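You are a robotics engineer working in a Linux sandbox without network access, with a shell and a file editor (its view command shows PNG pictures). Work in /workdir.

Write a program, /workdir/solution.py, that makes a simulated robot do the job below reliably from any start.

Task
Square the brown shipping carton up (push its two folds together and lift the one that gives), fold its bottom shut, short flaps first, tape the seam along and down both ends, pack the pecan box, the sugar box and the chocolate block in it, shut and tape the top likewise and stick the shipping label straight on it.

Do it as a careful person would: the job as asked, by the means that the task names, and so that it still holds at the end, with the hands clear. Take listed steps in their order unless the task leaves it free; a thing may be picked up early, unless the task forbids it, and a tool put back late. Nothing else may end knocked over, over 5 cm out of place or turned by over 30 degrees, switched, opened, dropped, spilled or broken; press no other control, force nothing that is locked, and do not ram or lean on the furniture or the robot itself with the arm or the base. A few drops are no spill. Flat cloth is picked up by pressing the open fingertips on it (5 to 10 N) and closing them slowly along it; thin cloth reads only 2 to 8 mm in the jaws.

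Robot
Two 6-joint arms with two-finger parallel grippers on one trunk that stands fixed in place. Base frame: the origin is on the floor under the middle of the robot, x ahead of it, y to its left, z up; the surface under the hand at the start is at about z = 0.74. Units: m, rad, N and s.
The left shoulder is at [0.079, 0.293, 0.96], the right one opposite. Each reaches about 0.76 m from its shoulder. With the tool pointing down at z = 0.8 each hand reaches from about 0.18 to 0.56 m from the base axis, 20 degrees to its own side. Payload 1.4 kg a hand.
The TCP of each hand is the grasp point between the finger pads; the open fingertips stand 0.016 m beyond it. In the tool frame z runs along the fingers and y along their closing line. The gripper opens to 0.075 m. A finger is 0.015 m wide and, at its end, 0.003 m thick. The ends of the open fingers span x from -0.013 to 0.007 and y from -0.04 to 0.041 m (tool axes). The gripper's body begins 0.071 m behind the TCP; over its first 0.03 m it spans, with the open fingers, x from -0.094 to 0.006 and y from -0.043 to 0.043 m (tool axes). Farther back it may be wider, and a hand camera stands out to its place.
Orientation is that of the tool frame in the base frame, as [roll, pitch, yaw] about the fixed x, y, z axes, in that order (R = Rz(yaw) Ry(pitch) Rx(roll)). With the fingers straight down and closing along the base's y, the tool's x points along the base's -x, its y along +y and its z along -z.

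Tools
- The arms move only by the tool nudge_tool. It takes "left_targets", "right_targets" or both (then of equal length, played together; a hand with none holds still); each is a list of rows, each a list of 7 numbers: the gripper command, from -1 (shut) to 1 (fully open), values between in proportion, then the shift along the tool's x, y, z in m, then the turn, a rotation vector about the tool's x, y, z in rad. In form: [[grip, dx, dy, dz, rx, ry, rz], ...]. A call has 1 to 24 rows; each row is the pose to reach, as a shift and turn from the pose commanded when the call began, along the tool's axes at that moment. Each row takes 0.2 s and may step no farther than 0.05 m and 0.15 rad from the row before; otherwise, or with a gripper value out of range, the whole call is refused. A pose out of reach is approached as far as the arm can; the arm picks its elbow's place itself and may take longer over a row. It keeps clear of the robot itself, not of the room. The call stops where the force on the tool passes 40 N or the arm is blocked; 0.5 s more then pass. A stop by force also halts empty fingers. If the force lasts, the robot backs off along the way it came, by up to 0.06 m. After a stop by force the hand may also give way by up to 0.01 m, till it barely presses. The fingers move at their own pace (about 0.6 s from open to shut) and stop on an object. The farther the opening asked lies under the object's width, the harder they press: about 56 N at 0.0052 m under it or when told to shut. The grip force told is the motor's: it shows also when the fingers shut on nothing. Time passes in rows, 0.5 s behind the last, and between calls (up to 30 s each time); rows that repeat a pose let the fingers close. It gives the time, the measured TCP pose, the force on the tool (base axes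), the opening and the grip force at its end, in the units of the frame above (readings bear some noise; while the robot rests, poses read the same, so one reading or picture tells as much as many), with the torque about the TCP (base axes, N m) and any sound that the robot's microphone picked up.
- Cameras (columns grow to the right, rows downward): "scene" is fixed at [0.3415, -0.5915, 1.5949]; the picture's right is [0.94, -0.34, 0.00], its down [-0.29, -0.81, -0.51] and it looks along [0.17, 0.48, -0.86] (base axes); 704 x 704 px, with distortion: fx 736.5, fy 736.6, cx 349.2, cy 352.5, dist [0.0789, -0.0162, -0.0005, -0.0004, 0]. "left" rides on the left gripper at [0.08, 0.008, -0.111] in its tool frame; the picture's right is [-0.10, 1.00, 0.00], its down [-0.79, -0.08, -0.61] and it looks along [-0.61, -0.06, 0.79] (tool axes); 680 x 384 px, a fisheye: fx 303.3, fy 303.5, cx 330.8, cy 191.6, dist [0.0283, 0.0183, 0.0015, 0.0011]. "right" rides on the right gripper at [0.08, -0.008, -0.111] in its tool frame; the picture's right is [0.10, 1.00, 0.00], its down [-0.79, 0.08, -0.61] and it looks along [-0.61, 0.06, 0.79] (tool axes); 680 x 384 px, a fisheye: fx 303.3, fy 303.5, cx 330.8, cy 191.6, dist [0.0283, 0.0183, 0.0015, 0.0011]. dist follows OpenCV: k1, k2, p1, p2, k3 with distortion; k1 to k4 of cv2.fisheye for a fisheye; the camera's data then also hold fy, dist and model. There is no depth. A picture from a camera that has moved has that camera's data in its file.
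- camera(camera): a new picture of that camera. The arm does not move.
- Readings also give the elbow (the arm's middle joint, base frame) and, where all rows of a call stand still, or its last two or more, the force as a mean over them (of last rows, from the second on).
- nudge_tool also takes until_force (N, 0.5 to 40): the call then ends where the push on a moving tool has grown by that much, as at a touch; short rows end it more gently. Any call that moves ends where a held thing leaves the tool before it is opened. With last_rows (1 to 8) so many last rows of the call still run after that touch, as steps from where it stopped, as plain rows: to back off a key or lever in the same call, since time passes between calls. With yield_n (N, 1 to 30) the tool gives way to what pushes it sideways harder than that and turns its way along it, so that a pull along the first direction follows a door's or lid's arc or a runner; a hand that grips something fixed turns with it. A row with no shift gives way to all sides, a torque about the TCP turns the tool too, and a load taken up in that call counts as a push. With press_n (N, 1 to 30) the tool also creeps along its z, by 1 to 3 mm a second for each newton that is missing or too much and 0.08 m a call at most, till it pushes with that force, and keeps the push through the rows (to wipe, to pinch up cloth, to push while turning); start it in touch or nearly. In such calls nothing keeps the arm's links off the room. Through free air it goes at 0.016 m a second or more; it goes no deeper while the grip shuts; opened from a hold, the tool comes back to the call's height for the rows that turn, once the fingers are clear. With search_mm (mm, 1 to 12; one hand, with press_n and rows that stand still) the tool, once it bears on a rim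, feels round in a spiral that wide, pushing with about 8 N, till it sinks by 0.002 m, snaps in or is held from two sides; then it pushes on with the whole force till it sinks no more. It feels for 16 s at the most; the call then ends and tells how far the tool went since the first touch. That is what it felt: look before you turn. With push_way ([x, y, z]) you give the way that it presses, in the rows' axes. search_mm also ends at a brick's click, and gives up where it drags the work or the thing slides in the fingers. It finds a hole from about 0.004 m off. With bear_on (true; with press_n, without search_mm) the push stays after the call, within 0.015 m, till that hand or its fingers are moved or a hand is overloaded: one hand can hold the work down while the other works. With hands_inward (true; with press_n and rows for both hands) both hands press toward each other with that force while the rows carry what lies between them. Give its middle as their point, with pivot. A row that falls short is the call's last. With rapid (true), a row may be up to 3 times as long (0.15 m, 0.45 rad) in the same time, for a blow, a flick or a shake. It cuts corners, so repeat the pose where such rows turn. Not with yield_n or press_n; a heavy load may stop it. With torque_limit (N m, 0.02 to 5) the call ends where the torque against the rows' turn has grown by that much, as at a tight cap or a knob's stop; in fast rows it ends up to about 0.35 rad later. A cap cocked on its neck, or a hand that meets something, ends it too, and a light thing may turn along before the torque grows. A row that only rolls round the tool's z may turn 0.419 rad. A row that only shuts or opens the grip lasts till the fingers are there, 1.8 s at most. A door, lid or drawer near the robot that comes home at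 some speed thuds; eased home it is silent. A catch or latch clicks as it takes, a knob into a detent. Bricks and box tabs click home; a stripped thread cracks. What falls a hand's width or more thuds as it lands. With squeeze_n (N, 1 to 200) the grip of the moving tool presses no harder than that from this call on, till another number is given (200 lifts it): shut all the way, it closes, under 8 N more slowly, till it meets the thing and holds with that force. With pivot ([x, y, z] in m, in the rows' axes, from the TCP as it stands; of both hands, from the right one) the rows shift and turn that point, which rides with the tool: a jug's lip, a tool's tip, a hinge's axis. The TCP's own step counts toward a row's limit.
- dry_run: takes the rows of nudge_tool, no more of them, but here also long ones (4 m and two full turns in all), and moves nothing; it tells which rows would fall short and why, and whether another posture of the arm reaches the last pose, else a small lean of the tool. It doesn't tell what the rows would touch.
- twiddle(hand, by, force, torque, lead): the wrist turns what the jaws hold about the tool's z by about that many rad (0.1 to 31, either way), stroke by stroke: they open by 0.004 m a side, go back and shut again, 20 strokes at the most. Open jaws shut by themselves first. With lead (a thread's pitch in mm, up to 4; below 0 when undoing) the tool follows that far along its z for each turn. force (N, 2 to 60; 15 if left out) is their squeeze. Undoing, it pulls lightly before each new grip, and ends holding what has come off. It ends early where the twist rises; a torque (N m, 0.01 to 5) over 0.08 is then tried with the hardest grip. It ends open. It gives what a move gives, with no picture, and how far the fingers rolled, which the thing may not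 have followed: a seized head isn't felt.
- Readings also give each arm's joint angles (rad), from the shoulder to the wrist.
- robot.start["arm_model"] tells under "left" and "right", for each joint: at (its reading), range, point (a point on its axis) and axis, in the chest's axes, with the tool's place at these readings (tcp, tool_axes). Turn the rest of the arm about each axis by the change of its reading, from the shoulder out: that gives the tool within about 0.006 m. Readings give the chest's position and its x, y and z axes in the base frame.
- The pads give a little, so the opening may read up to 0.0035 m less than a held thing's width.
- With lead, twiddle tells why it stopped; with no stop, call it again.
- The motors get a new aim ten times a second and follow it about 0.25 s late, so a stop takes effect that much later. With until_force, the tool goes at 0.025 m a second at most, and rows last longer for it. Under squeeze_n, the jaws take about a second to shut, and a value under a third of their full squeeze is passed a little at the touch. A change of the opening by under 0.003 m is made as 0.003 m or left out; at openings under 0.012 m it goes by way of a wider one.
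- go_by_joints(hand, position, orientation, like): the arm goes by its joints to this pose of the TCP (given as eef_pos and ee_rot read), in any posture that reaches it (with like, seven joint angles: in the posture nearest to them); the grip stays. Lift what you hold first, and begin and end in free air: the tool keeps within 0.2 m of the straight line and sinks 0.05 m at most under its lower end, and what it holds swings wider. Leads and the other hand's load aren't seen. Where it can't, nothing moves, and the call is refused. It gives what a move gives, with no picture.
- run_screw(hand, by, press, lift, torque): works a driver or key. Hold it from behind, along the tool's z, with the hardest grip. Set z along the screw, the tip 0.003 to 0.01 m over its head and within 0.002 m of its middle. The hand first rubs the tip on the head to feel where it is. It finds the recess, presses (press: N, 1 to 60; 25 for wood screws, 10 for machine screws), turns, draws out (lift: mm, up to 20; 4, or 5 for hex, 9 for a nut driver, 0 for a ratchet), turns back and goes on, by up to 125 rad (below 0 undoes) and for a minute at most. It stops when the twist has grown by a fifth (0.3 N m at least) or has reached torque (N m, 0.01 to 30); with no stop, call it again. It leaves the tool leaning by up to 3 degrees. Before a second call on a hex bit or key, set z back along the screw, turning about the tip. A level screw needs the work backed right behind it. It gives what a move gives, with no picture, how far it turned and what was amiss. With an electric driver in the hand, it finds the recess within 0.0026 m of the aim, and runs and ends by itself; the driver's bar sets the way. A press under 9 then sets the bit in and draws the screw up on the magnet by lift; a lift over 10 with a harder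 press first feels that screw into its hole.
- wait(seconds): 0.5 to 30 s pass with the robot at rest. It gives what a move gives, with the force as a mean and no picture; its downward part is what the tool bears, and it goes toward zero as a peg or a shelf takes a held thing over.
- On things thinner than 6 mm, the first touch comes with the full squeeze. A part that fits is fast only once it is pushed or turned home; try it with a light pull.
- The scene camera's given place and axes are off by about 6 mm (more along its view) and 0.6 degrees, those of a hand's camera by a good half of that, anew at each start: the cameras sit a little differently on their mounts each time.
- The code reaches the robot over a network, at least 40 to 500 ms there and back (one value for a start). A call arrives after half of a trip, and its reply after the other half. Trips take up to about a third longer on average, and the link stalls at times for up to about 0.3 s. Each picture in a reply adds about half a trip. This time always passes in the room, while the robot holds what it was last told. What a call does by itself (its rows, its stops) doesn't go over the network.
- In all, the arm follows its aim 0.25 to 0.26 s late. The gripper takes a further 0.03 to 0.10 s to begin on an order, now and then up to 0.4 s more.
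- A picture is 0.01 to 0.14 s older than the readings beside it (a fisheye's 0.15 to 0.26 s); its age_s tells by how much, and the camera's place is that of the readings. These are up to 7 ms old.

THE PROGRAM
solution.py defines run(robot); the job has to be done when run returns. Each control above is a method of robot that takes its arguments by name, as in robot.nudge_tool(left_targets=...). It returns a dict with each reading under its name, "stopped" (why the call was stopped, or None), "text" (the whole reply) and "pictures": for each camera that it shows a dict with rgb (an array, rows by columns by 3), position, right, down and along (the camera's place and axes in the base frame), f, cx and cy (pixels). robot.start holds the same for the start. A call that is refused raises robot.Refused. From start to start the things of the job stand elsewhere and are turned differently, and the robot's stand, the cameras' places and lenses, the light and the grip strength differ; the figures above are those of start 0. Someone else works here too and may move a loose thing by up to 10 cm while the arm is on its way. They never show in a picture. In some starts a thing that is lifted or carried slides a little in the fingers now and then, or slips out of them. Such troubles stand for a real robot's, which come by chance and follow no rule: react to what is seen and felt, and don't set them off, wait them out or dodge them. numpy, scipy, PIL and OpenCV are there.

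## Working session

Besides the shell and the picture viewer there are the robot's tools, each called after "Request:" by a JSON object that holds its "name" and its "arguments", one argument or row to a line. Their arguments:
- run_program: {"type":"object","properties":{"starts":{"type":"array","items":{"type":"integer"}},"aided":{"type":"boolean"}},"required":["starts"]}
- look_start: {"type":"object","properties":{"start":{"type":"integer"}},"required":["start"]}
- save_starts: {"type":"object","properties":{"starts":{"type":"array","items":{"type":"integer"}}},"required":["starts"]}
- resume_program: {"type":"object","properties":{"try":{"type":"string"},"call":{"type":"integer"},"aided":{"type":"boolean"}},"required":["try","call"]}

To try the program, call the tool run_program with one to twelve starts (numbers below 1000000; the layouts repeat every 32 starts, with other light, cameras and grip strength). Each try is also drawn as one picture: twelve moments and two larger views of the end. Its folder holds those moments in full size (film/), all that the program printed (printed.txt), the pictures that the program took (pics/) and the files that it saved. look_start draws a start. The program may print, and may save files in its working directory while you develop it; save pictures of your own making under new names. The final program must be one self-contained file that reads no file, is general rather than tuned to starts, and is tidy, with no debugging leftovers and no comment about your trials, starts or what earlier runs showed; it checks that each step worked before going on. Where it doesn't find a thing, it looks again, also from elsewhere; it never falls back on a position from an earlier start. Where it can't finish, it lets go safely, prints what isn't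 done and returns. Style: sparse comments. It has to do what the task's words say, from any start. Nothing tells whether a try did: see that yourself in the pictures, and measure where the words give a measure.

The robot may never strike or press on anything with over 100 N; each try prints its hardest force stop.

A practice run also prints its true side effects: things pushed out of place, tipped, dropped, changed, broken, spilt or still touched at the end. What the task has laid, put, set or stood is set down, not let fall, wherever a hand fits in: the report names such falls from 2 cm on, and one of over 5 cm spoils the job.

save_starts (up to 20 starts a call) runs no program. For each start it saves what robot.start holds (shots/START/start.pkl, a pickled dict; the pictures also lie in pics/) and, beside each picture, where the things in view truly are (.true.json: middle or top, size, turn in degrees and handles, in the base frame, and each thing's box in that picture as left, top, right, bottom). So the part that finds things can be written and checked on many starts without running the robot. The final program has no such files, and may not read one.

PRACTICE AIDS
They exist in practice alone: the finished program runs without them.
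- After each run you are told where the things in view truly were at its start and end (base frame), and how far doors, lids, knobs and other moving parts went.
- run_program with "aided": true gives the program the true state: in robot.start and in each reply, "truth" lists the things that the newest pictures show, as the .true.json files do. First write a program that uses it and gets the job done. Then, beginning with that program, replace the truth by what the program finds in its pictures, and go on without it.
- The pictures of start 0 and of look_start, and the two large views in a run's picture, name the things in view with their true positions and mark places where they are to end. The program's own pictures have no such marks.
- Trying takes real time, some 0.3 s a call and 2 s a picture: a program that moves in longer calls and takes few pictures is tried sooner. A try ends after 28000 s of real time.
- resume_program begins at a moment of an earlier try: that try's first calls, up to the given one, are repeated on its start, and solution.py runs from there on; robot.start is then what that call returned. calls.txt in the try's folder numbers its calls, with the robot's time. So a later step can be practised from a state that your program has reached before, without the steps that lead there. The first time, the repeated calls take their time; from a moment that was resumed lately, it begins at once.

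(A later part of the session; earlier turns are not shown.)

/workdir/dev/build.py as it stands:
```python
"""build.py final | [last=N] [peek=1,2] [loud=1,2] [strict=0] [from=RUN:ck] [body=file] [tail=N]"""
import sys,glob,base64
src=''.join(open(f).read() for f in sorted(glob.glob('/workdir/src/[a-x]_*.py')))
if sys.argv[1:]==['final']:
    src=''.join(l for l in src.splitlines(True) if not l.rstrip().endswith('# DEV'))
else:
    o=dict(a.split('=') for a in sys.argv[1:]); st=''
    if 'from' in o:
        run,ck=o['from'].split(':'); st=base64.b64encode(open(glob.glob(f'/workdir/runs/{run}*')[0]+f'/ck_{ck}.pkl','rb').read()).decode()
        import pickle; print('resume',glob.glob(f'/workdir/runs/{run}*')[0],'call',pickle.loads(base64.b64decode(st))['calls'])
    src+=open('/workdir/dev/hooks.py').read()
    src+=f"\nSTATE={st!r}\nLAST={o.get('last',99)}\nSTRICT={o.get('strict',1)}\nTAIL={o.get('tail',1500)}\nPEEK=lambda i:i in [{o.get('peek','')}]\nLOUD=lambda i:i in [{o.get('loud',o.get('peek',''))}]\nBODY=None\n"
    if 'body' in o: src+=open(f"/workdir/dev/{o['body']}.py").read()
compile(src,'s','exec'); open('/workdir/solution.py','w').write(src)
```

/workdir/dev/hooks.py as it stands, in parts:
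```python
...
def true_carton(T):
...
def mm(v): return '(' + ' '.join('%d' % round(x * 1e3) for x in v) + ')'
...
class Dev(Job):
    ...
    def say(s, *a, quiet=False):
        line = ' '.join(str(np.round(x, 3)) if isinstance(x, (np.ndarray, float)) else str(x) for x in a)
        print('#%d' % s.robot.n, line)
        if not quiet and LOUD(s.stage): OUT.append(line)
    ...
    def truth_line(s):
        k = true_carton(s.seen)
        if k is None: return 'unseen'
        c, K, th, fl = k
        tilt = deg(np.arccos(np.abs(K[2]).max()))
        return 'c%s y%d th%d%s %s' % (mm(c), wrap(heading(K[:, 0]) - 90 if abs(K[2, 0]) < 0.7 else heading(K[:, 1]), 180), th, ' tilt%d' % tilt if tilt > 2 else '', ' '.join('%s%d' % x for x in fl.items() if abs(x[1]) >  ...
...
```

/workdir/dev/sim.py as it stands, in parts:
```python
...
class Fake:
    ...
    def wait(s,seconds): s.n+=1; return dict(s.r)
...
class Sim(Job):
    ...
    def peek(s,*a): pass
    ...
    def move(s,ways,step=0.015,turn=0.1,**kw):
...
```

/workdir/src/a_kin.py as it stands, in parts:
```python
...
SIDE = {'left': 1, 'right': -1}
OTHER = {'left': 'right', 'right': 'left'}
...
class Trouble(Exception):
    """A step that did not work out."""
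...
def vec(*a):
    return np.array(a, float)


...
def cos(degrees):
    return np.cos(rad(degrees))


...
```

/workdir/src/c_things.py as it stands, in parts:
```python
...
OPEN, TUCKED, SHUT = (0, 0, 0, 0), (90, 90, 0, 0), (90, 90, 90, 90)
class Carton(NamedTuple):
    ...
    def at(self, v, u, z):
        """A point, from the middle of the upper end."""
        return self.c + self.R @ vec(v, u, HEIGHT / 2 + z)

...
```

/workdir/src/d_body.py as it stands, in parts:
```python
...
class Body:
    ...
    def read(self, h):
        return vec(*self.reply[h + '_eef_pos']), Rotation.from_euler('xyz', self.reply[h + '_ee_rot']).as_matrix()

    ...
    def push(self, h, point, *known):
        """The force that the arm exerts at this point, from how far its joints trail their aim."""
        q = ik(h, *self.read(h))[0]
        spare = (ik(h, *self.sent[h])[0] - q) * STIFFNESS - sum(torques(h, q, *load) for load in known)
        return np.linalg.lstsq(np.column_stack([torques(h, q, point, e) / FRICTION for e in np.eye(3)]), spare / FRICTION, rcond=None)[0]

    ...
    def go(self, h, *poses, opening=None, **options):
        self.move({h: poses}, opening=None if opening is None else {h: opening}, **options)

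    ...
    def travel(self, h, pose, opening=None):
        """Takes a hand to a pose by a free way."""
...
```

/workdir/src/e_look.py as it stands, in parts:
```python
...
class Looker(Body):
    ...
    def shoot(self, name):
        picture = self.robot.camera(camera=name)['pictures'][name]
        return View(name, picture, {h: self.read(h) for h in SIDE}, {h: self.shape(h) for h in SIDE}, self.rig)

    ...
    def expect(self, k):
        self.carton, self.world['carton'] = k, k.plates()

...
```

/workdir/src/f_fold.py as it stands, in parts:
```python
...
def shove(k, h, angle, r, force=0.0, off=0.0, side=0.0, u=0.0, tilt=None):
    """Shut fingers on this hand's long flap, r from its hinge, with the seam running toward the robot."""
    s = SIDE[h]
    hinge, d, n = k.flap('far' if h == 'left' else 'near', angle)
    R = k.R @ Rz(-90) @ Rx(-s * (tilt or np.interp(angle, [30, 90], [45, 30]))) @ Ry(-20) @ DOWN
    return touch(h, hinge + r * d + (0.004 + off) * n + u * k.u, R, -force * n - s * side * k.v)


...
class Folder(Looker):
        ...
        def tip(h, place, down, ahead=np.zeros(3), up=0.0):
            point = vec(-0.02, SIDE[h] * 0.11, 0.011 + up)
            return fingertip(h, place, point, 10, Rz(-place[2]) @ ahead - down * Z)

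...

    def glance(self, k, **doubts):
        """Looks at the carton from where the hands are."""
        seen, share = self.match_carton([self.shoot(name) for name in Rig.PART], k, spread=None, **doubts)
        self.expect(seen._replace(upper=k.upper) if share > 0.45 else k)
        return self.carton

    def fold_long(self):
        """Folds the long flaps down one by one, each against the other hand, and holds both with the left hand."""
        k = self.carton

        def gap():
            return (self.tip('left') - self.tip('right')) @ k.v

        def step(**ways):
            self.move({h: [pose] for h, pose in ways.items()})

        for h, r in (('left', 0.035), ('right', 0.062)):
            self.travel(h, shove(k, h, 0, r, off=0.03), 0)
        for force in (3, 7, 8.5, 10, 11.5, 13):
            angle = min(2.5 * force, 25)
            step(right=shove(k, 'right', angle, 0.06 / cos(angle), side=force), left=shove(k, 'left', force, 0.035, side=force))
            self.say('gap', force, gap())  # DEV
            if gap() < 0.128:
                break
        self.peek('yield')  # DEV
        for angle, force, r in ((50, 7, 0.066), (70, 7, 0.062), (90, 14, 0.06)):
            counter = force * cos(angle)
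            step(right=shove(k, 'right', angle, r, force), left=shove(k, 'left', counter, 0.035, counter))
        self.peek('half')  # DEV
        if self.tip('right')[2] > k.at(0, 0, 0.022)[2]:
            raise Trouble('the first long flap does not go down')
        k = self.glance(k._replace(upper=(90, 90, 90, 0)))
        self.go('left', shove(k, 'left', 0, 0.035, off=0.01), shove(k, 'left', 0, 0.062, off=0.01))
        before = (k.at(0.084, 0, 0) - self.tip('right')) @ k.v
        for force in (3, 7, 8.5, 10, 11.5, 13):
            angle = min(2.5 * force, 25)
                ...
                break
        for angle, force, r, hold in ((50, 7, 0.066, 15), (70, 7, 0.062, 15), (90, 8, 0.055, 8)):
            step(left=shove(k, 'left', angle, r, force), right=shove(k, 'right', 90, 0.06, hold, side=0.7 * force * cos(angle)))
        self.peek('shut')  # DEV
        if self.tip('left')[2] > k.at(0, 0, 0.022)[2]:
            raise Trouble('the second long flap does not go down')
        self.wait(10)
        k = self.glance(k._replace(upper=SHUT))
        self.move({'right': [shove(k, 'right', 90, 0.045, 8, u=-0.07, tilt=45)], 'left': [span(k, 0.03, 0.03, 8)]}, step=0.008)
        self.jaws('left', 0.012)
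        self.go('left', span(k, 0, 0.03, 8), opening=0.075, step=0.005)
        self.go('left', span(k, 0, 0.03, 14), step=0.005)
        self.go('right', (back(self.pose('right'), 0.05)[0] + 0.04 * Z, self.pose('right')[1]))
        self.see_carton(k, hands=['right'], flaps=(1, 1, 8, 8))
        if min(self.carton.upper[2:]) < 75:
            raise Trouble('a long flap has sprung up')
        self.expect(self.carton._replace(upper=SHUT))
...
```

View /tmp/a.png

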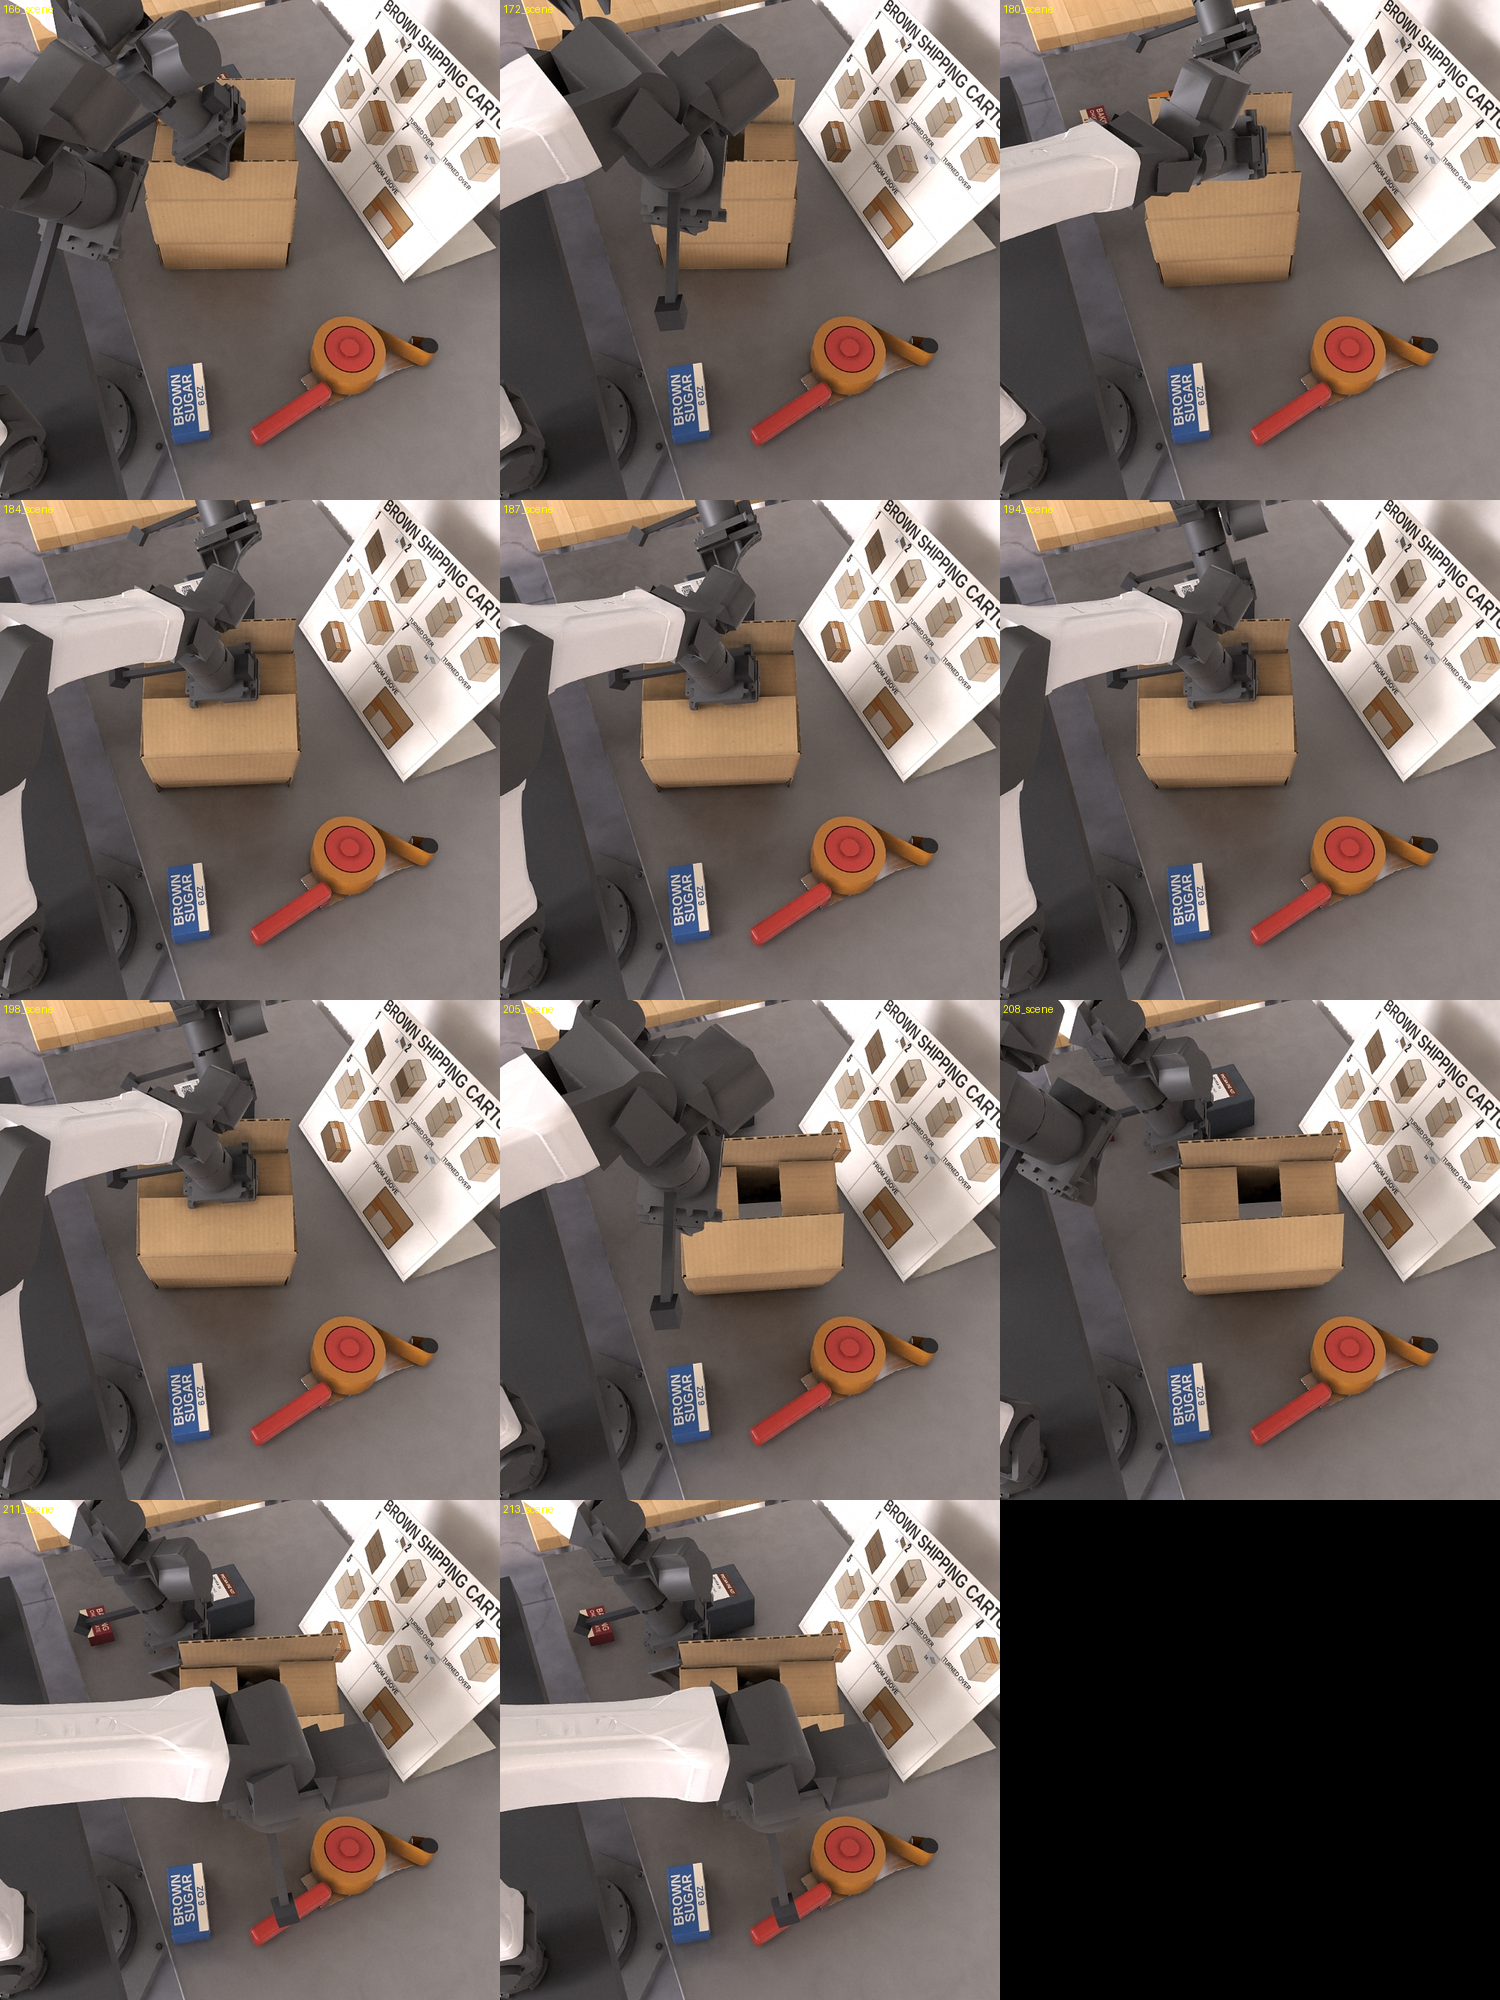

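```bash
cd /workdir; grep -n "gap" dev/e26.py dev/e21.py dev/e27.py dev/e16.py| head -20; cat dev/e21.py | head -70; grep -n "STIFF\|KP" dev/kin.py dev/mot.py | head
```

```text
dev/e26.py:25:        gap=(tip('left')-tip('right'))@k.v; say('gap',gap)
dev/e26.py:26:        if gap<0.128: break
dev/e21.py:8:        gaps(b,h,[clasp(h,home,Y0,a,0.01) for a in (0,30,60,90)],('carton',),0.07)
dev/e27.py:78:        gap=(tip('left')-tip('right'))@k.v; say('gap',gap)
dev/e27.py:79:        if gap<0.128: break
dev/e16.py:17:        gap=(tip('left')-tip('right'))@k.v; say('gap',gap)
dev/e16.py:18:        if gap<0.128: break
dev/e16.py:29:        gap=g0-(tip('left')-tip('right'))@k.v; say('went',gap)
dev/e16.py:30:        if gap>0.034: break
def body(b):
    def both(*ways,**kw): return b.move(**{h:[clasp(h,*w) for w in ways] for h in SIDE},**kw)
    home=vec(0.47,0); F=7; Y0=76
    c,K,_,_=report(b,'look'); w=K[:,1]*np.sign(K[1,1]); yaw=deg(np.arctan2(w[1],w[0]))
    C,Q=rolled(c,yaw,0); b.world={n:x for n,x in b.world.items() if not n.startswith('carton')}; b.world['carton']=box(C-0.038*Q[:,2],[0.227,0.167,0.195],Q)
    for h in SIDE:
        b.jaws(h,0.8 if h=='right' else -1); b.travel(h,*clasp(h,c,yaw,0,off=0.03))
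        gaps(b,h,[clasp(h,home,Y0,a,0.01) for a in (0,30,60,90)],('carton',),0.07)
    both((c,yaw,0),(c,yaw,0,0,F),step=0.01)
    both((home,Y0,0,0.008,F),step=0.01,turn=0.06)
    for a in (15,30,45,60,75,90):
        both((home,Y0,a-7.5,0.012,F),(home,Y0,a,0.012,F),step=0.012,turn=0.07); r=true_carton(b); got=deg(np.arccos(-r[1][2,2]))
        say(a,round(got),r[0],r[1][:,1].round(2),b.r.get('heard'))
        if abs(got-a)>25: return
    both((home,Y0,90,-0.004,F),(home,Y0,90,-0.002),(home,Y0,90,0,0,0.03),step=0.008)
    report(b,'lying'); checkpoint(b,'lying')
def run(robot): harness(Mover(robot),body)
dev/kin.py:59:STIFF = vec(80, 80, 80, 10, 10, 10)
dev/kin.py:80:    return fk(h, q + sum(torques(h, q, a, f) for a, f in loads) / STIFF)
```

```bash
cd /workdir; sed -n 1,45p dev/e16.py; sed -n 15,40p dev/e26.py; grep -n -A8 "def shove\|def long_pose\|def flap_pose" dev/box.py dev/tp.py | head -40
```

```text
def gun_truth(b,tag='gun'):
    for c in ('scene','right','left'):
        b.truth={}; b.look(c); t=b.truth.get('red tape gun')
        if t: say(tag,t['centre'],t['yaw'],t['tilt']); return vec(*t['centre']),Rz(t['yaw'])
def park(b,h):
    p,R=b.cmd[h]; b.go(h,(p-0.04*R[:,2],R)); b.travel(h,vec(0.33,0.3*SIDE[h],1.03),Ry(-25)@DOWN)
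def body(b):
    k=seen(b,'start'); k.angles.update(left=90,right=90); model(b,k)
    def both(f,*ways,**kw): return b.move(**{h:[f(k,h,**w) for w in ways] for h in SIDE},**kw)
    D=dict
    def tip(h): p,R=b.pose(h); return p+R@TIP
    for h,r in (('left',0.035),('right',0.062)):
        b.jaws(h,-1); b.travel(h,*shove(k,h,0,off=0.03,r=r))
    for f in (3,7,8.5,10,11.5,13):
        a=min(2.5*f,25)
        b.move(right=shove(k,'right',a,r=0.06/np.cos(rad(a)),side=f),left=shove(k,'left',f,r=0.035,side=f),step=0.015); state(b,f); t=report(b,'  ')
        gap=(tip('left')-tip('right'))@k.v; say('gap',gap)
        if gap<0.128: break
    for a,f,r in ((50,7,0.066),(70,7,0.062),(90,14,0.06)):
        c=f*np.cos(rad(a))
        b.move(right=shove(k,'right',a,f,r=r),left=shove(k,'left',c,c,r=0.035),step=0.015); state(b,a); t=report(b,'  ')
    if t[3].get('fb',0)<80: return
    k=seen(b,'half')
    b.go('left',shove(k,'left',0,off=0.01,r=0.035),shove(k,'left',0,off=0.01,r=0.062),step=0.015)
    g0=(k.at(0.084,0,0)-tip('right'))@k.v
    for f in (3,7,8.5,10,11.5,13):
        a=min(2.5*f,25)
        b.move(left=shove(k,'left',a,r=0.06/np.cos(rad(a)),side=f),right=shove(k,'right',90,17,r=0.06,side=min(5,0.7*f)),step=0.015); state(b,f); t=report(b,'  ')
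        gap=g0-(tip('left')-tip('right'))@k.v; say('went',gap)
        if gap>0.034: break
    for a,f,r in ((50,7,0.066),(70,7,0.062),(90,8,0.055)):
        c=f*np.cos(rad(a))
        b.move(left=shove(k,'left',a,f,r=r),right=shove(k,'right',90,15 if a<80 else 8,r=0.06,side=0.7*c),step=0.015); state(b,a); t=report(b,'  ')
    if t[3].get('bb',0)<80: return
    k=seen(b,'shut'); k.angles.update(left=90,right=90,near=90,far=90); model(b,k)
    b.wait(10)
    b.move(right=shove(k,'right',90,8,u=-0.07,tilt=45,r=0.045),left=span(k,0.03,8,0.03),step=0.008); state(b,'aside'); report(b,'aside')
    b.go('left',(*span(k,0.03,8,0.03),-0.7),(*span(k,0.03,8,0.0),1),span(k,0.03,14),step=0.005); state(b,'span')
    p,R=b.cmd['right']; b.go('right',(p-0.06*R[:,2]+0.04*Z,R)); k=seen(b,'held'); k.angles.update(left=90,right=90,near=90,far=90); model(b,k); b.k=k.__dict__
    checkpoint(b,'held')
    g,G=vec(0.489,-0.316,0.769),Rz(10)
    n=gun_grip(False,20,-0.065); p,R=gun_tool(g,G,n,weight=0)
    b.jaws('right',0.5); b.travel('right',p-0.07*R[:,2],R); b.go('right',(p,R),step=0.015); b.jaws('right',-1); state(b,'gun')
    del b.world['gun']
    roll=g+G@vec(0.037,0.009,0)
    both(tuck,D(angle=110),D(angle=80),D(angle=50,off=0.03),step=0.015); k=seen(b,'tucked'); k.angles.update(left=90,right=90); model(b,k)
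    for h in SIDE: park(b,h)
    checkpoint(b,'tucked')
    swivel(b,k,(0.45,0.0),68)
    k=seen(b,'turned'); k.angles.update(left=90,right=90); model(b,k); checkpoint(b,'turned')
    for h,r in (('left',0.035),('right',0.062)):
        b.jaws(h,-1); b.travel(h,*shove(k,h,0,off=0.03,r=r))
    for f in (3,7,8.5,10,11.5,13):
        a=min(2.5*f,25)
        b.move(right=shove(k,'right',a,r=0.06/np.cos(rad(a)),side=f),left=shove(k,'left',f,r=0.035,side=f),step=0.015); t=report(b,f)
        gap=(tip('left')-tip('right'))@k.v; say('gap',gap)
        if gap<0.128: break
    for a,f,r in ((50,7,0.066),(70,7,0.062),(90,14,0.06)):
        c=f*np.cos(rad(a))
        b.move(right=shove(k,'right',a,f,r=r),left=shove(k,'left',c,c,r=0.035),step=0.015); t=report(b,a)
    checkpoint(b,'half')
def run(robot): harness(Mover(robot),body)
dev/box.py:108:def shove(k, h, angle, force=0, off=0, u=0, tilt=None, r=0.055, side=0):
dev/box.py-109-    """Shut fingers on this hand's long flap, with the seam running toward the robot."""
dev/box.py-110-    s = SIDE[h]; hinge, d, n = k.flap('far' if h == 'left' else 'near', angle)
dev/box.py-111-    R = k.R @ Rz(-90) @ Rx(-s * (np.interp(angle, [30, 90], [45, 30]) if tilt is None else tilt)) @ Ry(-20) @ DOWN
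dev/box.py-112-    return touch(h, hinge + r * d + (0.004 + off) * n + u * k.u, R, -force * n - s * side * k.v)
dev/box.py-113-
dev/box.py-114-def span(k, u, force, v=0, z=0.002):
dev/box.py-115-    return touch('left', k.at(v, u, z), k.R @ Rz(-90) @ Ry(-35) @ DOWN, -force * Z, vec(0.007, 0, 0.016))
dev/box.py-116-
```

```bash
cd /workdir; cat > dev/b1.py <<'E'
def BODY(s):
    k = s.carton
    def show(tag):
        for c in ('scene','left'):
            if true_carton(s.seen) is None: s.shoot(c)
        s.say(tag, s.truth_line()[:60], *('%s%s F%s' % (h[0], mm(k.R.T @ (s.tip(h) - k.at(0,0,0))), (k.R.T @ s.push(h, s.tip(h))).round(1)) for h in SIDE))
    def step(**ways): s.move({h: [pose] for h, pose in ways.items()})
    for h, r in (('left', 0.035), ('right', 0.062)):
        s.travel(h, shove(k, h, 0, r, off=0.03), 0)
    show('off')
    for force in (1, 3, 4, 5, 6, 7, 8.5, 10):
        angle = min(2.5 * force, 25)
        step(right=shove(k, 'right', angle, 0.06 / cos(angle), side=force), left=shove(k, 'left', force, 0.035, side=force))
        show(force)
        if (s.tip('left') - s.tip('right')) @ k.v < 0.128: break
E
python3 dev/build.py peek=4 tail=1900 from=068_start27:4swivelled body=b1; tail -5 runs/068_start27/calls.txt | cut -c1-200;  sed -n 140,152p runs/068_start27/calls.txt | cut -c1-200
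```

```text
resume /workdir/runs/068_start27 call 145
180 305.9 s camera
181 308.6 s nudge_tool
182 308.8 s camera
183 309.1 s camera
184 309.7 s camera
140 247.7 s nudge_tool
141 251.1 s nudge_tool
142 252.4 s nudge_tool
143 252.5 s camera
144 252.8 s camera
145 253.0 s camera
146 254.9 s nudge_tool
147 258.3 s nudge_tool
148 261.6 s nudge_tool
149 263.1 s nudge_tool
150 264.1 s nudge_tool
151 264.3 s camera
152 266.1 s nudge_tool
```

Request:
{"name": "resume_program", "arguments": {
  "try": "068_start27",
  "call": 145,
  "aided": true
}}

```text
start 27: the program ran to its end; ended at 269 s after 16 calls; force stops 0; side effects: kit carton back bottom is still touched; picture: runs/069_start27/film.png
truly, at the start (base frame, m): brown shipping carton middle [0.425, 0.1, 0.742], turned -90.0 degrees; pecan box middle [0.436, 0.316, 0.762], turned 87.0 degrees; brown shipping carton inside top [0.375, 0.1, 0.823], turned -90.0 degrees; sugar box middle [0.275, -0.273, 0.762], turned 75.0 degrees; chocolate block middle [0.29, 0.36, 0.753], turned -92.0 degrees; shipping label middle [0.518, 0.31, 0.815], turned -90.0 degrees; brown shipping carton back bottom flap middle [0.329, -0.06, 0.751], turned to 0.0 degrees (shut 90.0, open 0.0); brown shipping carton right bottom flap middle [0.333, -0.09, 0.745], turned to -0.0 degrees (shut 90.0, open 0.0); brown shipping carton left bottom flap middle [0.333, 0.13, 0.748], turned to 0.0 degrees (shut 90.0, open 0.0); brown shipping carton back wall middle [0.425, -0.06, 0.751], turned to 178.0 degrees (shut 90.0, open 0.0); brown shipping carton front bottom flap middle [0.329, 0.1, 0.742], turned to 0.0 degrees (shut 90.0, open 0.0); brown shipping carton left wall middle [0.425, 0.13, 0.748], turned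 to 2.0 degrees (shut 90.0, open 0.0); label feeder middle [0.544, 0.31, 0.777], turned -90.0 degrees; brown shipping carton right wall middle [0.425, -0.09, 0.745], turned to 2.0 degrees (shut 90.0, open 0.0); brown shipping carton left top flap middle [0.517, 0.13, 0.748], turned to 0.0 degrees (shut 90.0, open 0.0); brown shipping carton back top flap middle [0.521, -0.06, 0.751], turned to 0.0 degrees (shut 90.0, open 0.0)
truly, at the end (base frame, m): brown shipping carton middle [0.403, -0.094, 0.876], turned -18.0 degrees; pecan box middle [0.436, 0.316, 0.762], turned 87.0 degrees; brown shipping carton inside top [0.428, -0.017, 0.926], turned -18.0 degrees; sugar box middle [0.274, -0.274, 0.762], turned 76.0 degrees; chocolate block middle [0.29, 0.36, 0.753], turned -92.0 degrees; shipping label middle [0.518, 0.31, 0.815], turned -90.0 degrees; brown shipping carton back bottom flap middle [0.461, 0.059, 0.973], turned to -0.4 degrees (shut 90.0, open 0.0); brown shipping carton front bottom flap middle [0.404, -0.092, 0.973], turned to 3.8 degrees (shut 90.0, open 0.0); brown shipping carton back wall middle [0.461, 0.059, 0.876], turned to 92.4 degrees (shut 90.0, open 0.0); brown shipping carton left bottom flap middle [0.364, 0.003, 0.927], turned to 91.1 degrees (shut 90.0, open 0.0); brown shipping carton right bottom flap middle [0.5, -0.039, 0.929], turned to 88.7 degrees (shut 90.0, open 0.0); brown shipping carton left wall middle [0.326, 0.018, 0.876], turned to 87.6 degrees (shut 90.0, open 0.0); brown shipping carton right wall middle [0.538, -0.053, 0.876], turned to 87.6 degrees (shut 90.0, open 0.0); brown shipping carton back top flap middle [0.46, 0.058, 0.78], turned to 0.5 degrees (shut 90.0, open 0.0); brown shipping carton left top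 flap middle [0.326, 0.018, 0.784], turned to -0.0 degrees (shut 90.0, open 0.0); brown shipping carton right top flap middle [0.538, -0.053, 0.784], turned to -0.0 degrees (shut 90.0, open 0.0)
truly, parts that move: brown shipping carton back bottom flap turns from 90 (shut) to 0 (open) degrees: 0 at the start, -3.6 to 4.6 on the way, -0.4 at the end; brown shipping carton right bottom flap turns from 90 (shut) to 0 (open) degrees: -0 at the start, -0 to 88.7 on the way, 88.7 at the end; brown shipping carton left bottom flap turns from 90 (shut) to 0 (open) degrees: 0 at the start, 0 to 91.2 on the way, 91.1 at the end; brown shipping carton back wall turns from 90 (shut) to 0 (open) degrees: 178 at the start, 92.4 to 178 on the way, 92.4 at the end; brown shipping carton front bottom flap turns from 90 (shut) to 0 (open) degrees: 0 at the start, -0.5 to 17.5 on the way, 3.8 at the end; brown shipping carton left wall turns from 90 (shut) to 0 (open) degrees: 2 at the start, 2 to 87.6 on the way, 87.6 at the end; brown shipping carton right wall turns from 90 (shut) to 0 (open) degrees: 2 at the start, 2 to 87.6 on the way, 87.6 at the end; brown shipping carton left top flap turns from 90 (shut) to 0 (open) degrees: 0 at the start, 0 to 0 on the way, -0 at the end
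                                                                                                                                                                                                                                                                                                                                                                                                                                                                                                                                                                                                                                                                                                                                                                                                                                                                                                                                                                                                                                                                                                                                                                                                                                                                                                                                                                                                                                                                                                                                                                                                                                                                                                                                                                                                                                        
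off c(445 10 876) y68 th87 bb-4 lb91 rb89 l(117 -1 35) F[-0.3  0.3  0.2] r(-118 1 61) F[ 0.8 -0.3 -0.5]
1 c(445 9 876) y68 th87 bb-3 fb4 lb91 rb89 l(85 -1 32) F[-0.9  0.1 -0.5] r(-85 2 61) F[ 1.7 -0.3 -0.9]
3 c(445 10 877) y68 th87 fb8 lb91 rb89 l(84 0 33) F[-3.1 -0.6 -0.7] r(-78 4 62) F[ 3.5 -0.6 -1.2]
4 c(445 10 877) y68 th87 fb10 lb91 rb89 l(83 1 34) F[-4.1 -0.8 -0.7] r(-76 3 62) F[ 4.6 -0.5 -1.1]
5 c(445 10 877) y68 th87 fb12 lb91 rb89 l(82 0 33) F[-4.9 -0.7 -0.5] r(-73 2 62) F[ 5.  -0.  -0.6]
6 c(445 9 876) y68 th87 bb5 fb18 lb91 rb89 l(79 1 33) F[-5.1  0.1  0.1] r(-66 0 70) F[ 6.1 -0.5 -1.8]
7 c(432 -17 876) y71 th87 fb4 lb91 rb89 l(56 4 41) F[-1.2  0.6  0.6] r(-48 4 86) F[ 2.3  0.4 -0.8]
calls 161 time 268 real 30
```

```bash
cd /workdir; cat > dev/b1.py <<'E'
def BODY(s):
    k = s.carton
    def show(tag):
        for c in ('scene','left'):
            if true_carton(s.seen) is None: s.shoot(c)
        s.say(tag, s.truth_line().replace('th87','').replace('lb91','').replace('rb89',''), *('%s%s F%s' % (h[0], mm((k.R.T @ (s.tip(h) - k.at(0,0,0)))[::2]), (k.R.T @ s.push(h, s.tip(h)))[::2].round().astype(int)) for h in SIDE))
    def step(**ways): s.move({h: [pose] for h, pose in ways.items()}, step=0.01)
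    for h, r in (('left', 0.033), ('right', 0.052)):
        s.travel(h, shove(k, h, 0, r, off=0.03), 0)
    step(left=shove(k,'left',0,0.033),right=shove(k,'right',0,0.052))
    for angle in (10, 22, 35, 50, 70, 90):
        r = np.interp(angle,[35,70],[0.052,0.06]); force = min(0.025*angle, 0.55)/r; c=force*cos(angle)
        step(right=shove(k, 'right', angle, r, force+6*(angle==90)), left=shove(k, 'left', 1.3*c, 0.033, c))
        show(angle)
    s.go('left', shove(k, 'left', 0, 0.033, off=0.01), shove(k, 'left', 0, 0.052, off=0.01))
    for angle in (0, 10, 22, 35, 50, 70, 90):
        r = np.interp(angle,[35,70],[0.052,0.06]); force = min(0.025*angle, 0.55)/r; c=force*cos(angle)
        step(left=shove(k, 'left', angle, r, force), right=shove(k, 'right', 90, 0.06, 10+0.8*c, side=0.7*c))
        show(angle)
E
python3 dev/build.py peek=4 tail=1900 from=068_start27:4swivelled body=b1
```

```text
resume /workdir/runs/068_start27 call 145
```

Request:
{"name": "resume_program", "arguments": {
  "try": "068_start27",
  "call": 145,
  "aided": true
}}

```text
start 27: the program ran to its end; ended at 285 s after 31 calls; force stops 0; side effects: kit carton back bottom is still touched; kit carton front bottom is still touched; picture: runs/070_start27/film.png
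truly, at the start (base frame, m): brown shipping carton middle [0.425, 0.1, 0.742], turned -90.0 degrees; pecan box middle [0.436, 0.316, 0.762], turned 87.0 degrees; brown shipping carton inside top [0.375, 0.1, 0.823], turned -90.0 degrees; sugar box middle [0.275, -0.273, 0.762], turned 75.0 degrees; chocolate block middle [0.29, 0.36, 0.753], turned -92.0 degrees; shipping label middle [0.518, 0.31, 0.815], turned -90.0 degrees; brown shipping carton back bottom flap middle [0.329, -0.06, 0.751], turned to 0.0 degrees (shut 90.0, open 0.0); brown shipping carton right bottom flap middle [0.333, -0.09, 0.745], turned to -0.0 degrees (shut 90.0, open 0.0); brown shipping carton left bottom flap middle [0.333, 0.13, 0.748], turned to 0.0 degrees (shut 90.0, open 0.0); brown shipping carton back wall middle [0.425, -0.06, 0.751], turned to 178.0 degrees (shut 90.0, open 0.0); brown shipping carton front bottom flap middle [0.329, 0.1, 0.742], turned to 0.0 degrees (shut 90.0, open 0.0); brown shipping carton left wall middle [0.425, 0.13, 0.748], turned to 2.0 degrees (shut 90.0, open 0.0); label feeder middle [0.544, 0.31, 0.777], turned -90.0 degrees; brown shipping carton right wall middle [0.425, -0.09, 0.745], turned to 2.0 degrees (shut 90.0, open 0.0); brown shipping carton left top flap middle [0.517, 0.13, 0.748], turned to 0.0 degrees (shut 90.0, open 0.0); brown shipping carton back top flap middle [0.521, -0.06, 0.751], turned to 0.0 degrees (shut 90.0, open 0.0)
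truly, at the end (base frame, m): brown shipping carton middle [0.413, -0.063, 0.876], turned -21.0 degrees; pecan box middle [0.436, 0.316, 0.762], turned 87.0 degrees; brown shipping carton inside top [0.443, 0.014, 0.926], turned -21.0 degrees; sugar box middle [0.274, -0.274, 0.762], turned 76.0 degrees; chocolate block middle [0.29, 0.36, 0.753], turned -92.0 degrees; shipping label middle [0.518, 0.31, 0.815], turned -90.0 degrees; brown shipping carton front bottom flap middle [0.428, -0.025, 0.932], turned to 90.3 degrees (shut 90.0, open 0.0); brown shipping carton back bottom flap middle [0.464, 0.049, 0.932], turned to 90.3 degrees (shut 90.0, open 0.0); brown shipping carton left bottom flap middle [0.379, 0.037, 0.927], turned to 91.1 degrees (shut 90.0, open 0.0); brown shipping carton back wall middle [0.479, 0.087, 0.876], turned to 92.4 degrees (shut 90.0, open 0.0); brown shipping carton right bottom flap middle [0.513, -0.012, 0.928], turned to 90.2 degrees (shut 90.0, open 0.0); brown shipping carton left wall middle [0.342, 0.053, 0.876], turned to 87.6 degrees (shut 90.0, open 0.0); brown shipping carton right wall middle [0.55, -0.028, 0.876], turned to 87.6 degrees (shut 90.0, open 0.0); brown shipping carton front top flap middle [0.412, -0.063, 0.78], turned to -1.3 degrees (shut 90.0, open 0.0); brown shipping carton back top flap middle [0.478, 0.085, 0.78], turned to 2.8 degrees (shut 90.0, open 0.0); brown shipping carton left top flap middle [0.342, 0.053, 0.784], turned to -0.0 degrees (shut 90.0, open 0.0)
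truly, parts that move: brown shipping carton back bottom flap turns from 90 (shut) to 0 (open) degrees: 0 at the start, -3.6 to 90.3 on the way, 90.3 at the end; brown shipping carton right bottom flap turns from 90 (shut) to 0 (open) degrees: -0 at the start, -0 to 90.2 on the way, 90.2 at the end; brown shipping carton left bottom flap turns from 90 (shut) to 0 (open) degrees: 0 at the start, 0 to 91.1 on the way, 91.1 at the end; brown shipping carton back wall turns from 90 (shut) to 0 (open) degrees: 178 at the start, 92.4 to 178 on the way, 92.4 at the end; brown shipping carton front bottom flap turns from 90 (shut) to 0 (open) degrees: 0 at the start, -0.5 to 90.3 on the way, 90.3 at the end; brown shipping carton left wall turns from 90 (shut) to 0 (open) degrees: 2 at the start, 2 to 87.6 on the way, 87.6 at the end; brown shipping carton right wall turns from 90 (shut) to 0 (open) degrees: 2 at the start, 2 to 87.6 on the way, 87.6 at the end; brown shipping carton left top flap turns from 90 (shut) to 0 (open) degrees: 0 at the start, 0 to 0 on the way, -0 at the end
                                                                                                                                                                                                                                                                                                                                                                                                                                                                                                                                                                                                                                                                                                                                                                                                                                                                                                                                                                                                                                                                                                                                                                                                                                                                                                                                                       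                                                                                                                                                                                                     
10 c(445 10 876) y68  fb10   l(81 31) F[-5 -1] r(-78 52) F[ 5 -2]
22 c(444 9 876) y68  bb12 fb24   l(74 31) F[-9 -2] r(-66 47) F[ 9 -4]
35 c(444 9 876) y68  bb12 fb40   l(74 31) F[-7 -1] r(-55 39) F[ 6 -5]
50 c(444 9 876) y68  bb10 fb56   l(76 31) F[-5  0] r(-45 29) F[ 4 -6]
70 c(444 9 876) y68  bb5 fb82   l(79 33) F[-2  1] r(-37 8) F[ 2 -6]
90 c(446 12 876) y68  fb90  rb90 l(87 34) F[0 0] r(-35 -3) F[  2 -17]
0 c(446 14 876) y68  bt4 fb90  rb90 l(87 49) F[0 0] r(-32 0) F[  2 -12]
10 c(446 14 876) y68  bb11 bt4 fb90  rb90 l(76 50) F[-5 -1] r(-31 -1) F[  4 -15]
22 c(446 13 876) y68  bb32 bt3 fb90  rb90 l(57 44) F[-7 -2] r(-31 -2) F[  7 -19]
35 c(446 13 876) y68  bb46 bt3 fb90  rb90 l(47 36) F[-6 -3] r(-31 -2) F[  7 -18]
50 c(446 13 876) y68  bb61 bt3 fb90  rb90 l(39 25) F[-5 -4] r(-31 -1) F[  5 -17]
70 c(446 13 876) y68  bb82 bt3 fb90  rb90 l(33 7) F[-3 -5] r(-32 -1) F[  4 -14]
90 c(446 12 876) y68  bb90 bt3 fb90  rb90 l(32 -2) F[ -2 -10] r(-33 0) F[  2 -12]
calls 176 time 284 real 76
```

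```bash
cd /workdir; python3 - <<'E'
p='src/f_fold.py'; s=open(p).read()
a=s.index("    def glance(self"); b=s.index("        self.move({'right': [shove(k, 'right', 90, 0.045, 8, u=-0.07")
s=s[:a]+'''    def fold_long(self):
        """Folds the long flaps down one by one, each against the other hand, and holds both with the left hand."""
        k, angles = self.carton, vec(0, 10, 22, 35, 50, 70, 90)
        levers = np.interp(angles, [35, 70], [0.052, 0.06])
        forces = np.minimum(0.024 * angles, 0.5) / levers + 6 * (angles == 90)
        across = forces * cos(angles)

        def fold(h, counter):
            self.move({h: [shove(k, h, *step) for step in zip(angles, levers, forces)], OTHER[h]: counter}, step=0.01)
            self.peek('down')  # DEV
            if abs(k.R.T @ (self.tip(h) - k.at(SIDE[h] * 0.03, 0, 0)))[::2].max() > 0.02:
                raise Trouble('a long flap does not go down')

        for h, r in (('left', 0.033), ('right', 0.052)):
            self.travel(h, shove(k, h, 0, r, off=0.03), 0)
        fold('right', [shove(k, 'left', 1.3 * force, 0.033, force) for force in across])
        self.go('left', shove(k, 'left', 0, 0.033, off=0.01), shove(k, 'left', 0, 0.052, off=0.01))
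        fold('left', [shove(k, 'right', 90, 0.06, 10 + 0.8 * force, side=0.7 * force) for force in across])
        self.wait(10)
        k = k._replace(upper=SHUT)
        self.expect(k)
'''+s[b:]
open(p,'w').write(s)
E
python3 dev/build.py last=11 peek=4,5,6,7,8,9,10,11 tail=1900 from=068_start27:4swivelled
```

```text
resume /workdir/runs/068_start27 call 145
```

Request:
{"name": "resume_program", "arguments": {
  "try": "068_start27",
  "call": 145,
  "aided": true
}}

```text
start 27: the program ran to its end; ended at 701 s after 257 calls; force stops 0; side effects: kit carton is still touched; kit carton back top is still touched; kit carton front top is still touched; picture: runs/071_start27/film.png
truly, at the start (base frame, m): brown shipping carton middle [0.425, 0.1, 0.742], turned -90.0 degrees; pecan box middle [0.436, 0.316, 0.762], turned 87.0 degrees; brown shipping carton inside top [0.375, 0.1, 0.823], turned -90.0 degrees; sugar box middle [0.275, -0.273, 0.762], turned 75.0 degrees; chocolate block middle [0.29, 0.36, 0.753], turned -92.0 degrees; shipping label middle [0.518, 0.31, 0.815], turned -90.0 degrees; brown shipping carton back bottom flap middle [0.329, -0.06, 0.751], turned to 0.0 degrees (shut 90.0, open 0.0); brown shipping carton right bottom flap middle [0.333, -0.09, 0.745], turned to -0.0 degrees (shut 90.0, open 0.0); brown shipping carton left bottom flap middle [0.333, 0.13, 0.748], turned to 0.0 degrees (shut 90.0, open 0.0); brown shipping carton back wall middle [0.425, -0.06, 0.751], turned to 178.0 degrees (shut 90.0, open 0.0); brown shipping carton front bottom flap middle [0.329, 0.1, 0.742], turned to 0.0 degrees (shut 90.0, open 0.0); brown shipping carton left wall middle [0.425, 0.13, 0.748], turned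 to 2.0 degrees (shut 90.0, open 0.0); label feeder middle [0.544, 0.31, 0.777], turned -90.0 degrees; brown shipping carton right wall middle [0.425, -0.09, 0.745], turned to 2.0 degrees (shut 90.0, open 0.0); brown shipping carton left top flap middle [0.517, 0.13, 0.748], turned to 0.0 degrees (shut 90.0, open 0.0); brown shipping carton back top flap middle [0.521, -0.06, 0.751], turned to 0.0 degrees (shut 90.0, open 0.0)
truly, at the end (base frame, m): brown shipping carton middle [0.419, -0.056, 0.797], turned 156.0 degrees; pecan box middle [0.464, 0.066, 0.77], turned -29.0 degrees; sugar box middle [0.4, 0.017, 0.769], turned 157.0 degrees; shipping label middle [0.518, 0.31, 0.815], turned -90.0 degrees; brown shipping carton back top flap middle [0.488, 0.089, 0.894], turned to 5.0 degrees (shut 90.0, open 0.0); brown shipping carton front top flap middle [0.42, -0.055, 0.894], turned to 1.6 degrees (shut 90.0, open 0.0); brown shipping carton back wall middle [0.489, 0.092, 0.797], turned to 89.0 degrees (shut 90.0, open 0.0); brown shipping carton right top flap middle [0.389, 0.047, 0.855], turned to 81.0 degrees (shut 90.0, open 0.0); brown shipping carton left top flap middle [0.519, -0.01, 0.849], turned to 90.2 degrees (shut 90.0, open 0.0); brown shipping carton front bottom flap middle [0.436, -0.019, 0.742], turned to 90.0 degrees (shut 90.0, open 0.0); brown shipping carton right wall middle [0.352, 0.064, 0.797], turned to 91.0 degrees (shut 90.0, open 0.0); brown shipping carton left wall middle [0.556, -0.028, 0.797], turned to 91.0 degrees (shut 90.0, open 0.0); label feeder middle [0.544, 0.31, 0.777], turned -90.0 degrees; red tape gun middle [0.522, -0.335, 0.769], turned 76.0 degrees; leaflet middle [0.784, 0.0, 0.873], turned -90.0 degrees
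truly, parts that move: brown shipping carton back bottom flap turns from 90 (shut) to 0 (open) degrees: 0 at the start, -3.6 to 90.3 on the way, 90 at the end; brown shipping carton right bottom flap turns from 90 (shut) to 0 (open) degrees: -0 at the start, -0 to 90.6 on the way, 89.7 at the end; brown shipping carton left bottom flap turns from 90 (shut) to 0 (open) degrees: 0 at the start, 0 to 91.1 on the way, 89.7 at the end; brown shipping carton back wall turns from 90 (shut) to 0 (open) degrees: 178 at the start, 87.7 to 178 on the way, 89 at the end; brown shipping carton front bottom flap turns from 90 (shut) to 0 (open) degrees: 0 at the start, -0.5 to 90.3 on the way, 90 at the end; brown shipping carton left wall turns from 90 (shut) to 0 (open) degrees: 2 at the start, 2 to 92.3 on the way, 91 at the end; brown shipping carton right wall turns from 90 (shut) to 0 (open) degrees: 2 at the start, 2 to 92.3 on the way, 91 at the end; brown shipping carton left top flap turns from 90 (shut) to 0 (open) degrees: 0 at the start, -1.8 to 148.5 on the way, 90.2 at the end
                                                                                                                                                                                                                                                                                                                                                                                                                                                                                                                                                                                          
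b90 fb90 lb90 rb90 pec(457 -5 776) y-78 t15 sug(274 -274 762) y76 t0 cho(290 360 753) y-92 t0
out c(416 -26 797) y13 th92 bb90 fb90 lb90 pec(459 -5 770) y-82 t0 sug(274 -274 762) y76 t0 cho(290 360 753) y-92 t0
saw k (413 -35 12) sk-2 [-1  4  1 -2] 0.85 2.7 | c(416 -26 797) y13 th92 bb90 fb90 lb90 rb90
[7]
fetch sugar box 0.025 [  0.261  -0.286 254.553]
gripped sugar box 0.0516 c(416 -26 797) y13 th92 fb90 lb90 rb90 pec(459 -5 770) y-82 t0 sug(275 -275 762) y77 t0 cho(290 360 753) y-92 t0
down [-0.001 -0.003 -0.   ]
down c(416 -26 797) y13 th92 bb90 fb90 lb90 rb90 pec(459 -5 770) y-82 t0 sug(380 16 770) y103 t1 cho(290 360 753) y-92 t0
out c(414 -25 797) y13 th92 bb90 fb90 rb90 pec(457 -5 770) y-81 t0 sug(378 16 769) y104 t0 cho(290 360 753) y-92 t0
saw k (412 -35 12) sk-1 [-1  4  1 -2] 0.87 2.6 | c(414 -25 797) y13 th92 bb90 fb90 lb90 rb90
[8]
fetch chocolate block 0.045 [  0.299   0.352 266.866]
gripped chocolate block 0.0497 c(414 -25 797) y13 th92 bb90 pec(457 -5 770) y-81 t0 cho(292 360 753) y-91 t0
down [-0.001  0.002 -0.002]
down c(414 -25 797) y13 th92 bb90 fb90 lb90 rb90 pec(457 -5 770) y-81 t0 sug(378 16 769) y104 t0 cho(401 -83 761) y104 t1
out c(413 -27 797) y12 th92 bb90 fb90 lb90 pec(457 -6 770) y-82 t0 sug(377 16 769) y103 t0 cho(399 -84 760) y103 t0
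saw k (411 -36 11) sk-1 [-1  5  1 -2] 0.87 2.6 | c(413 -27 797) y12 th92 bb90 fb90 lb90 rb90
[9]
poked c(413 -27 797) y12 th92 lb90 lt88 rb90 rt92 
saw k (410 -37 11) sk-1 [50 50  0 -1] 0.87 2.9 | c(413 -27 797) y12 th92 lb90 lt49 rt52
tucked 149 143 c(413 -27 797) y12 th92 bb90 lb90 lt148 rb90 rt134 
saw k (411 -36 11) sk-1 [90 90  0 -1] 0.87 2.9 | c(413 -27 797) y12 th92 lt90 rt81
[10]
lugged c(446 7 797) y67 th92 lt90 rt81 
saw k (444 -2 65) sk0 [90 90  3 -3] 0.87 2.6 | c(446 7 797) y67 th92 lt90 rt81
down c(454 18 797) y65 th91 bt5 fb90 lt90 rt81 
FAIL shut and tape the top: a long flap does not go down
calls 402 time 701 real 729
```

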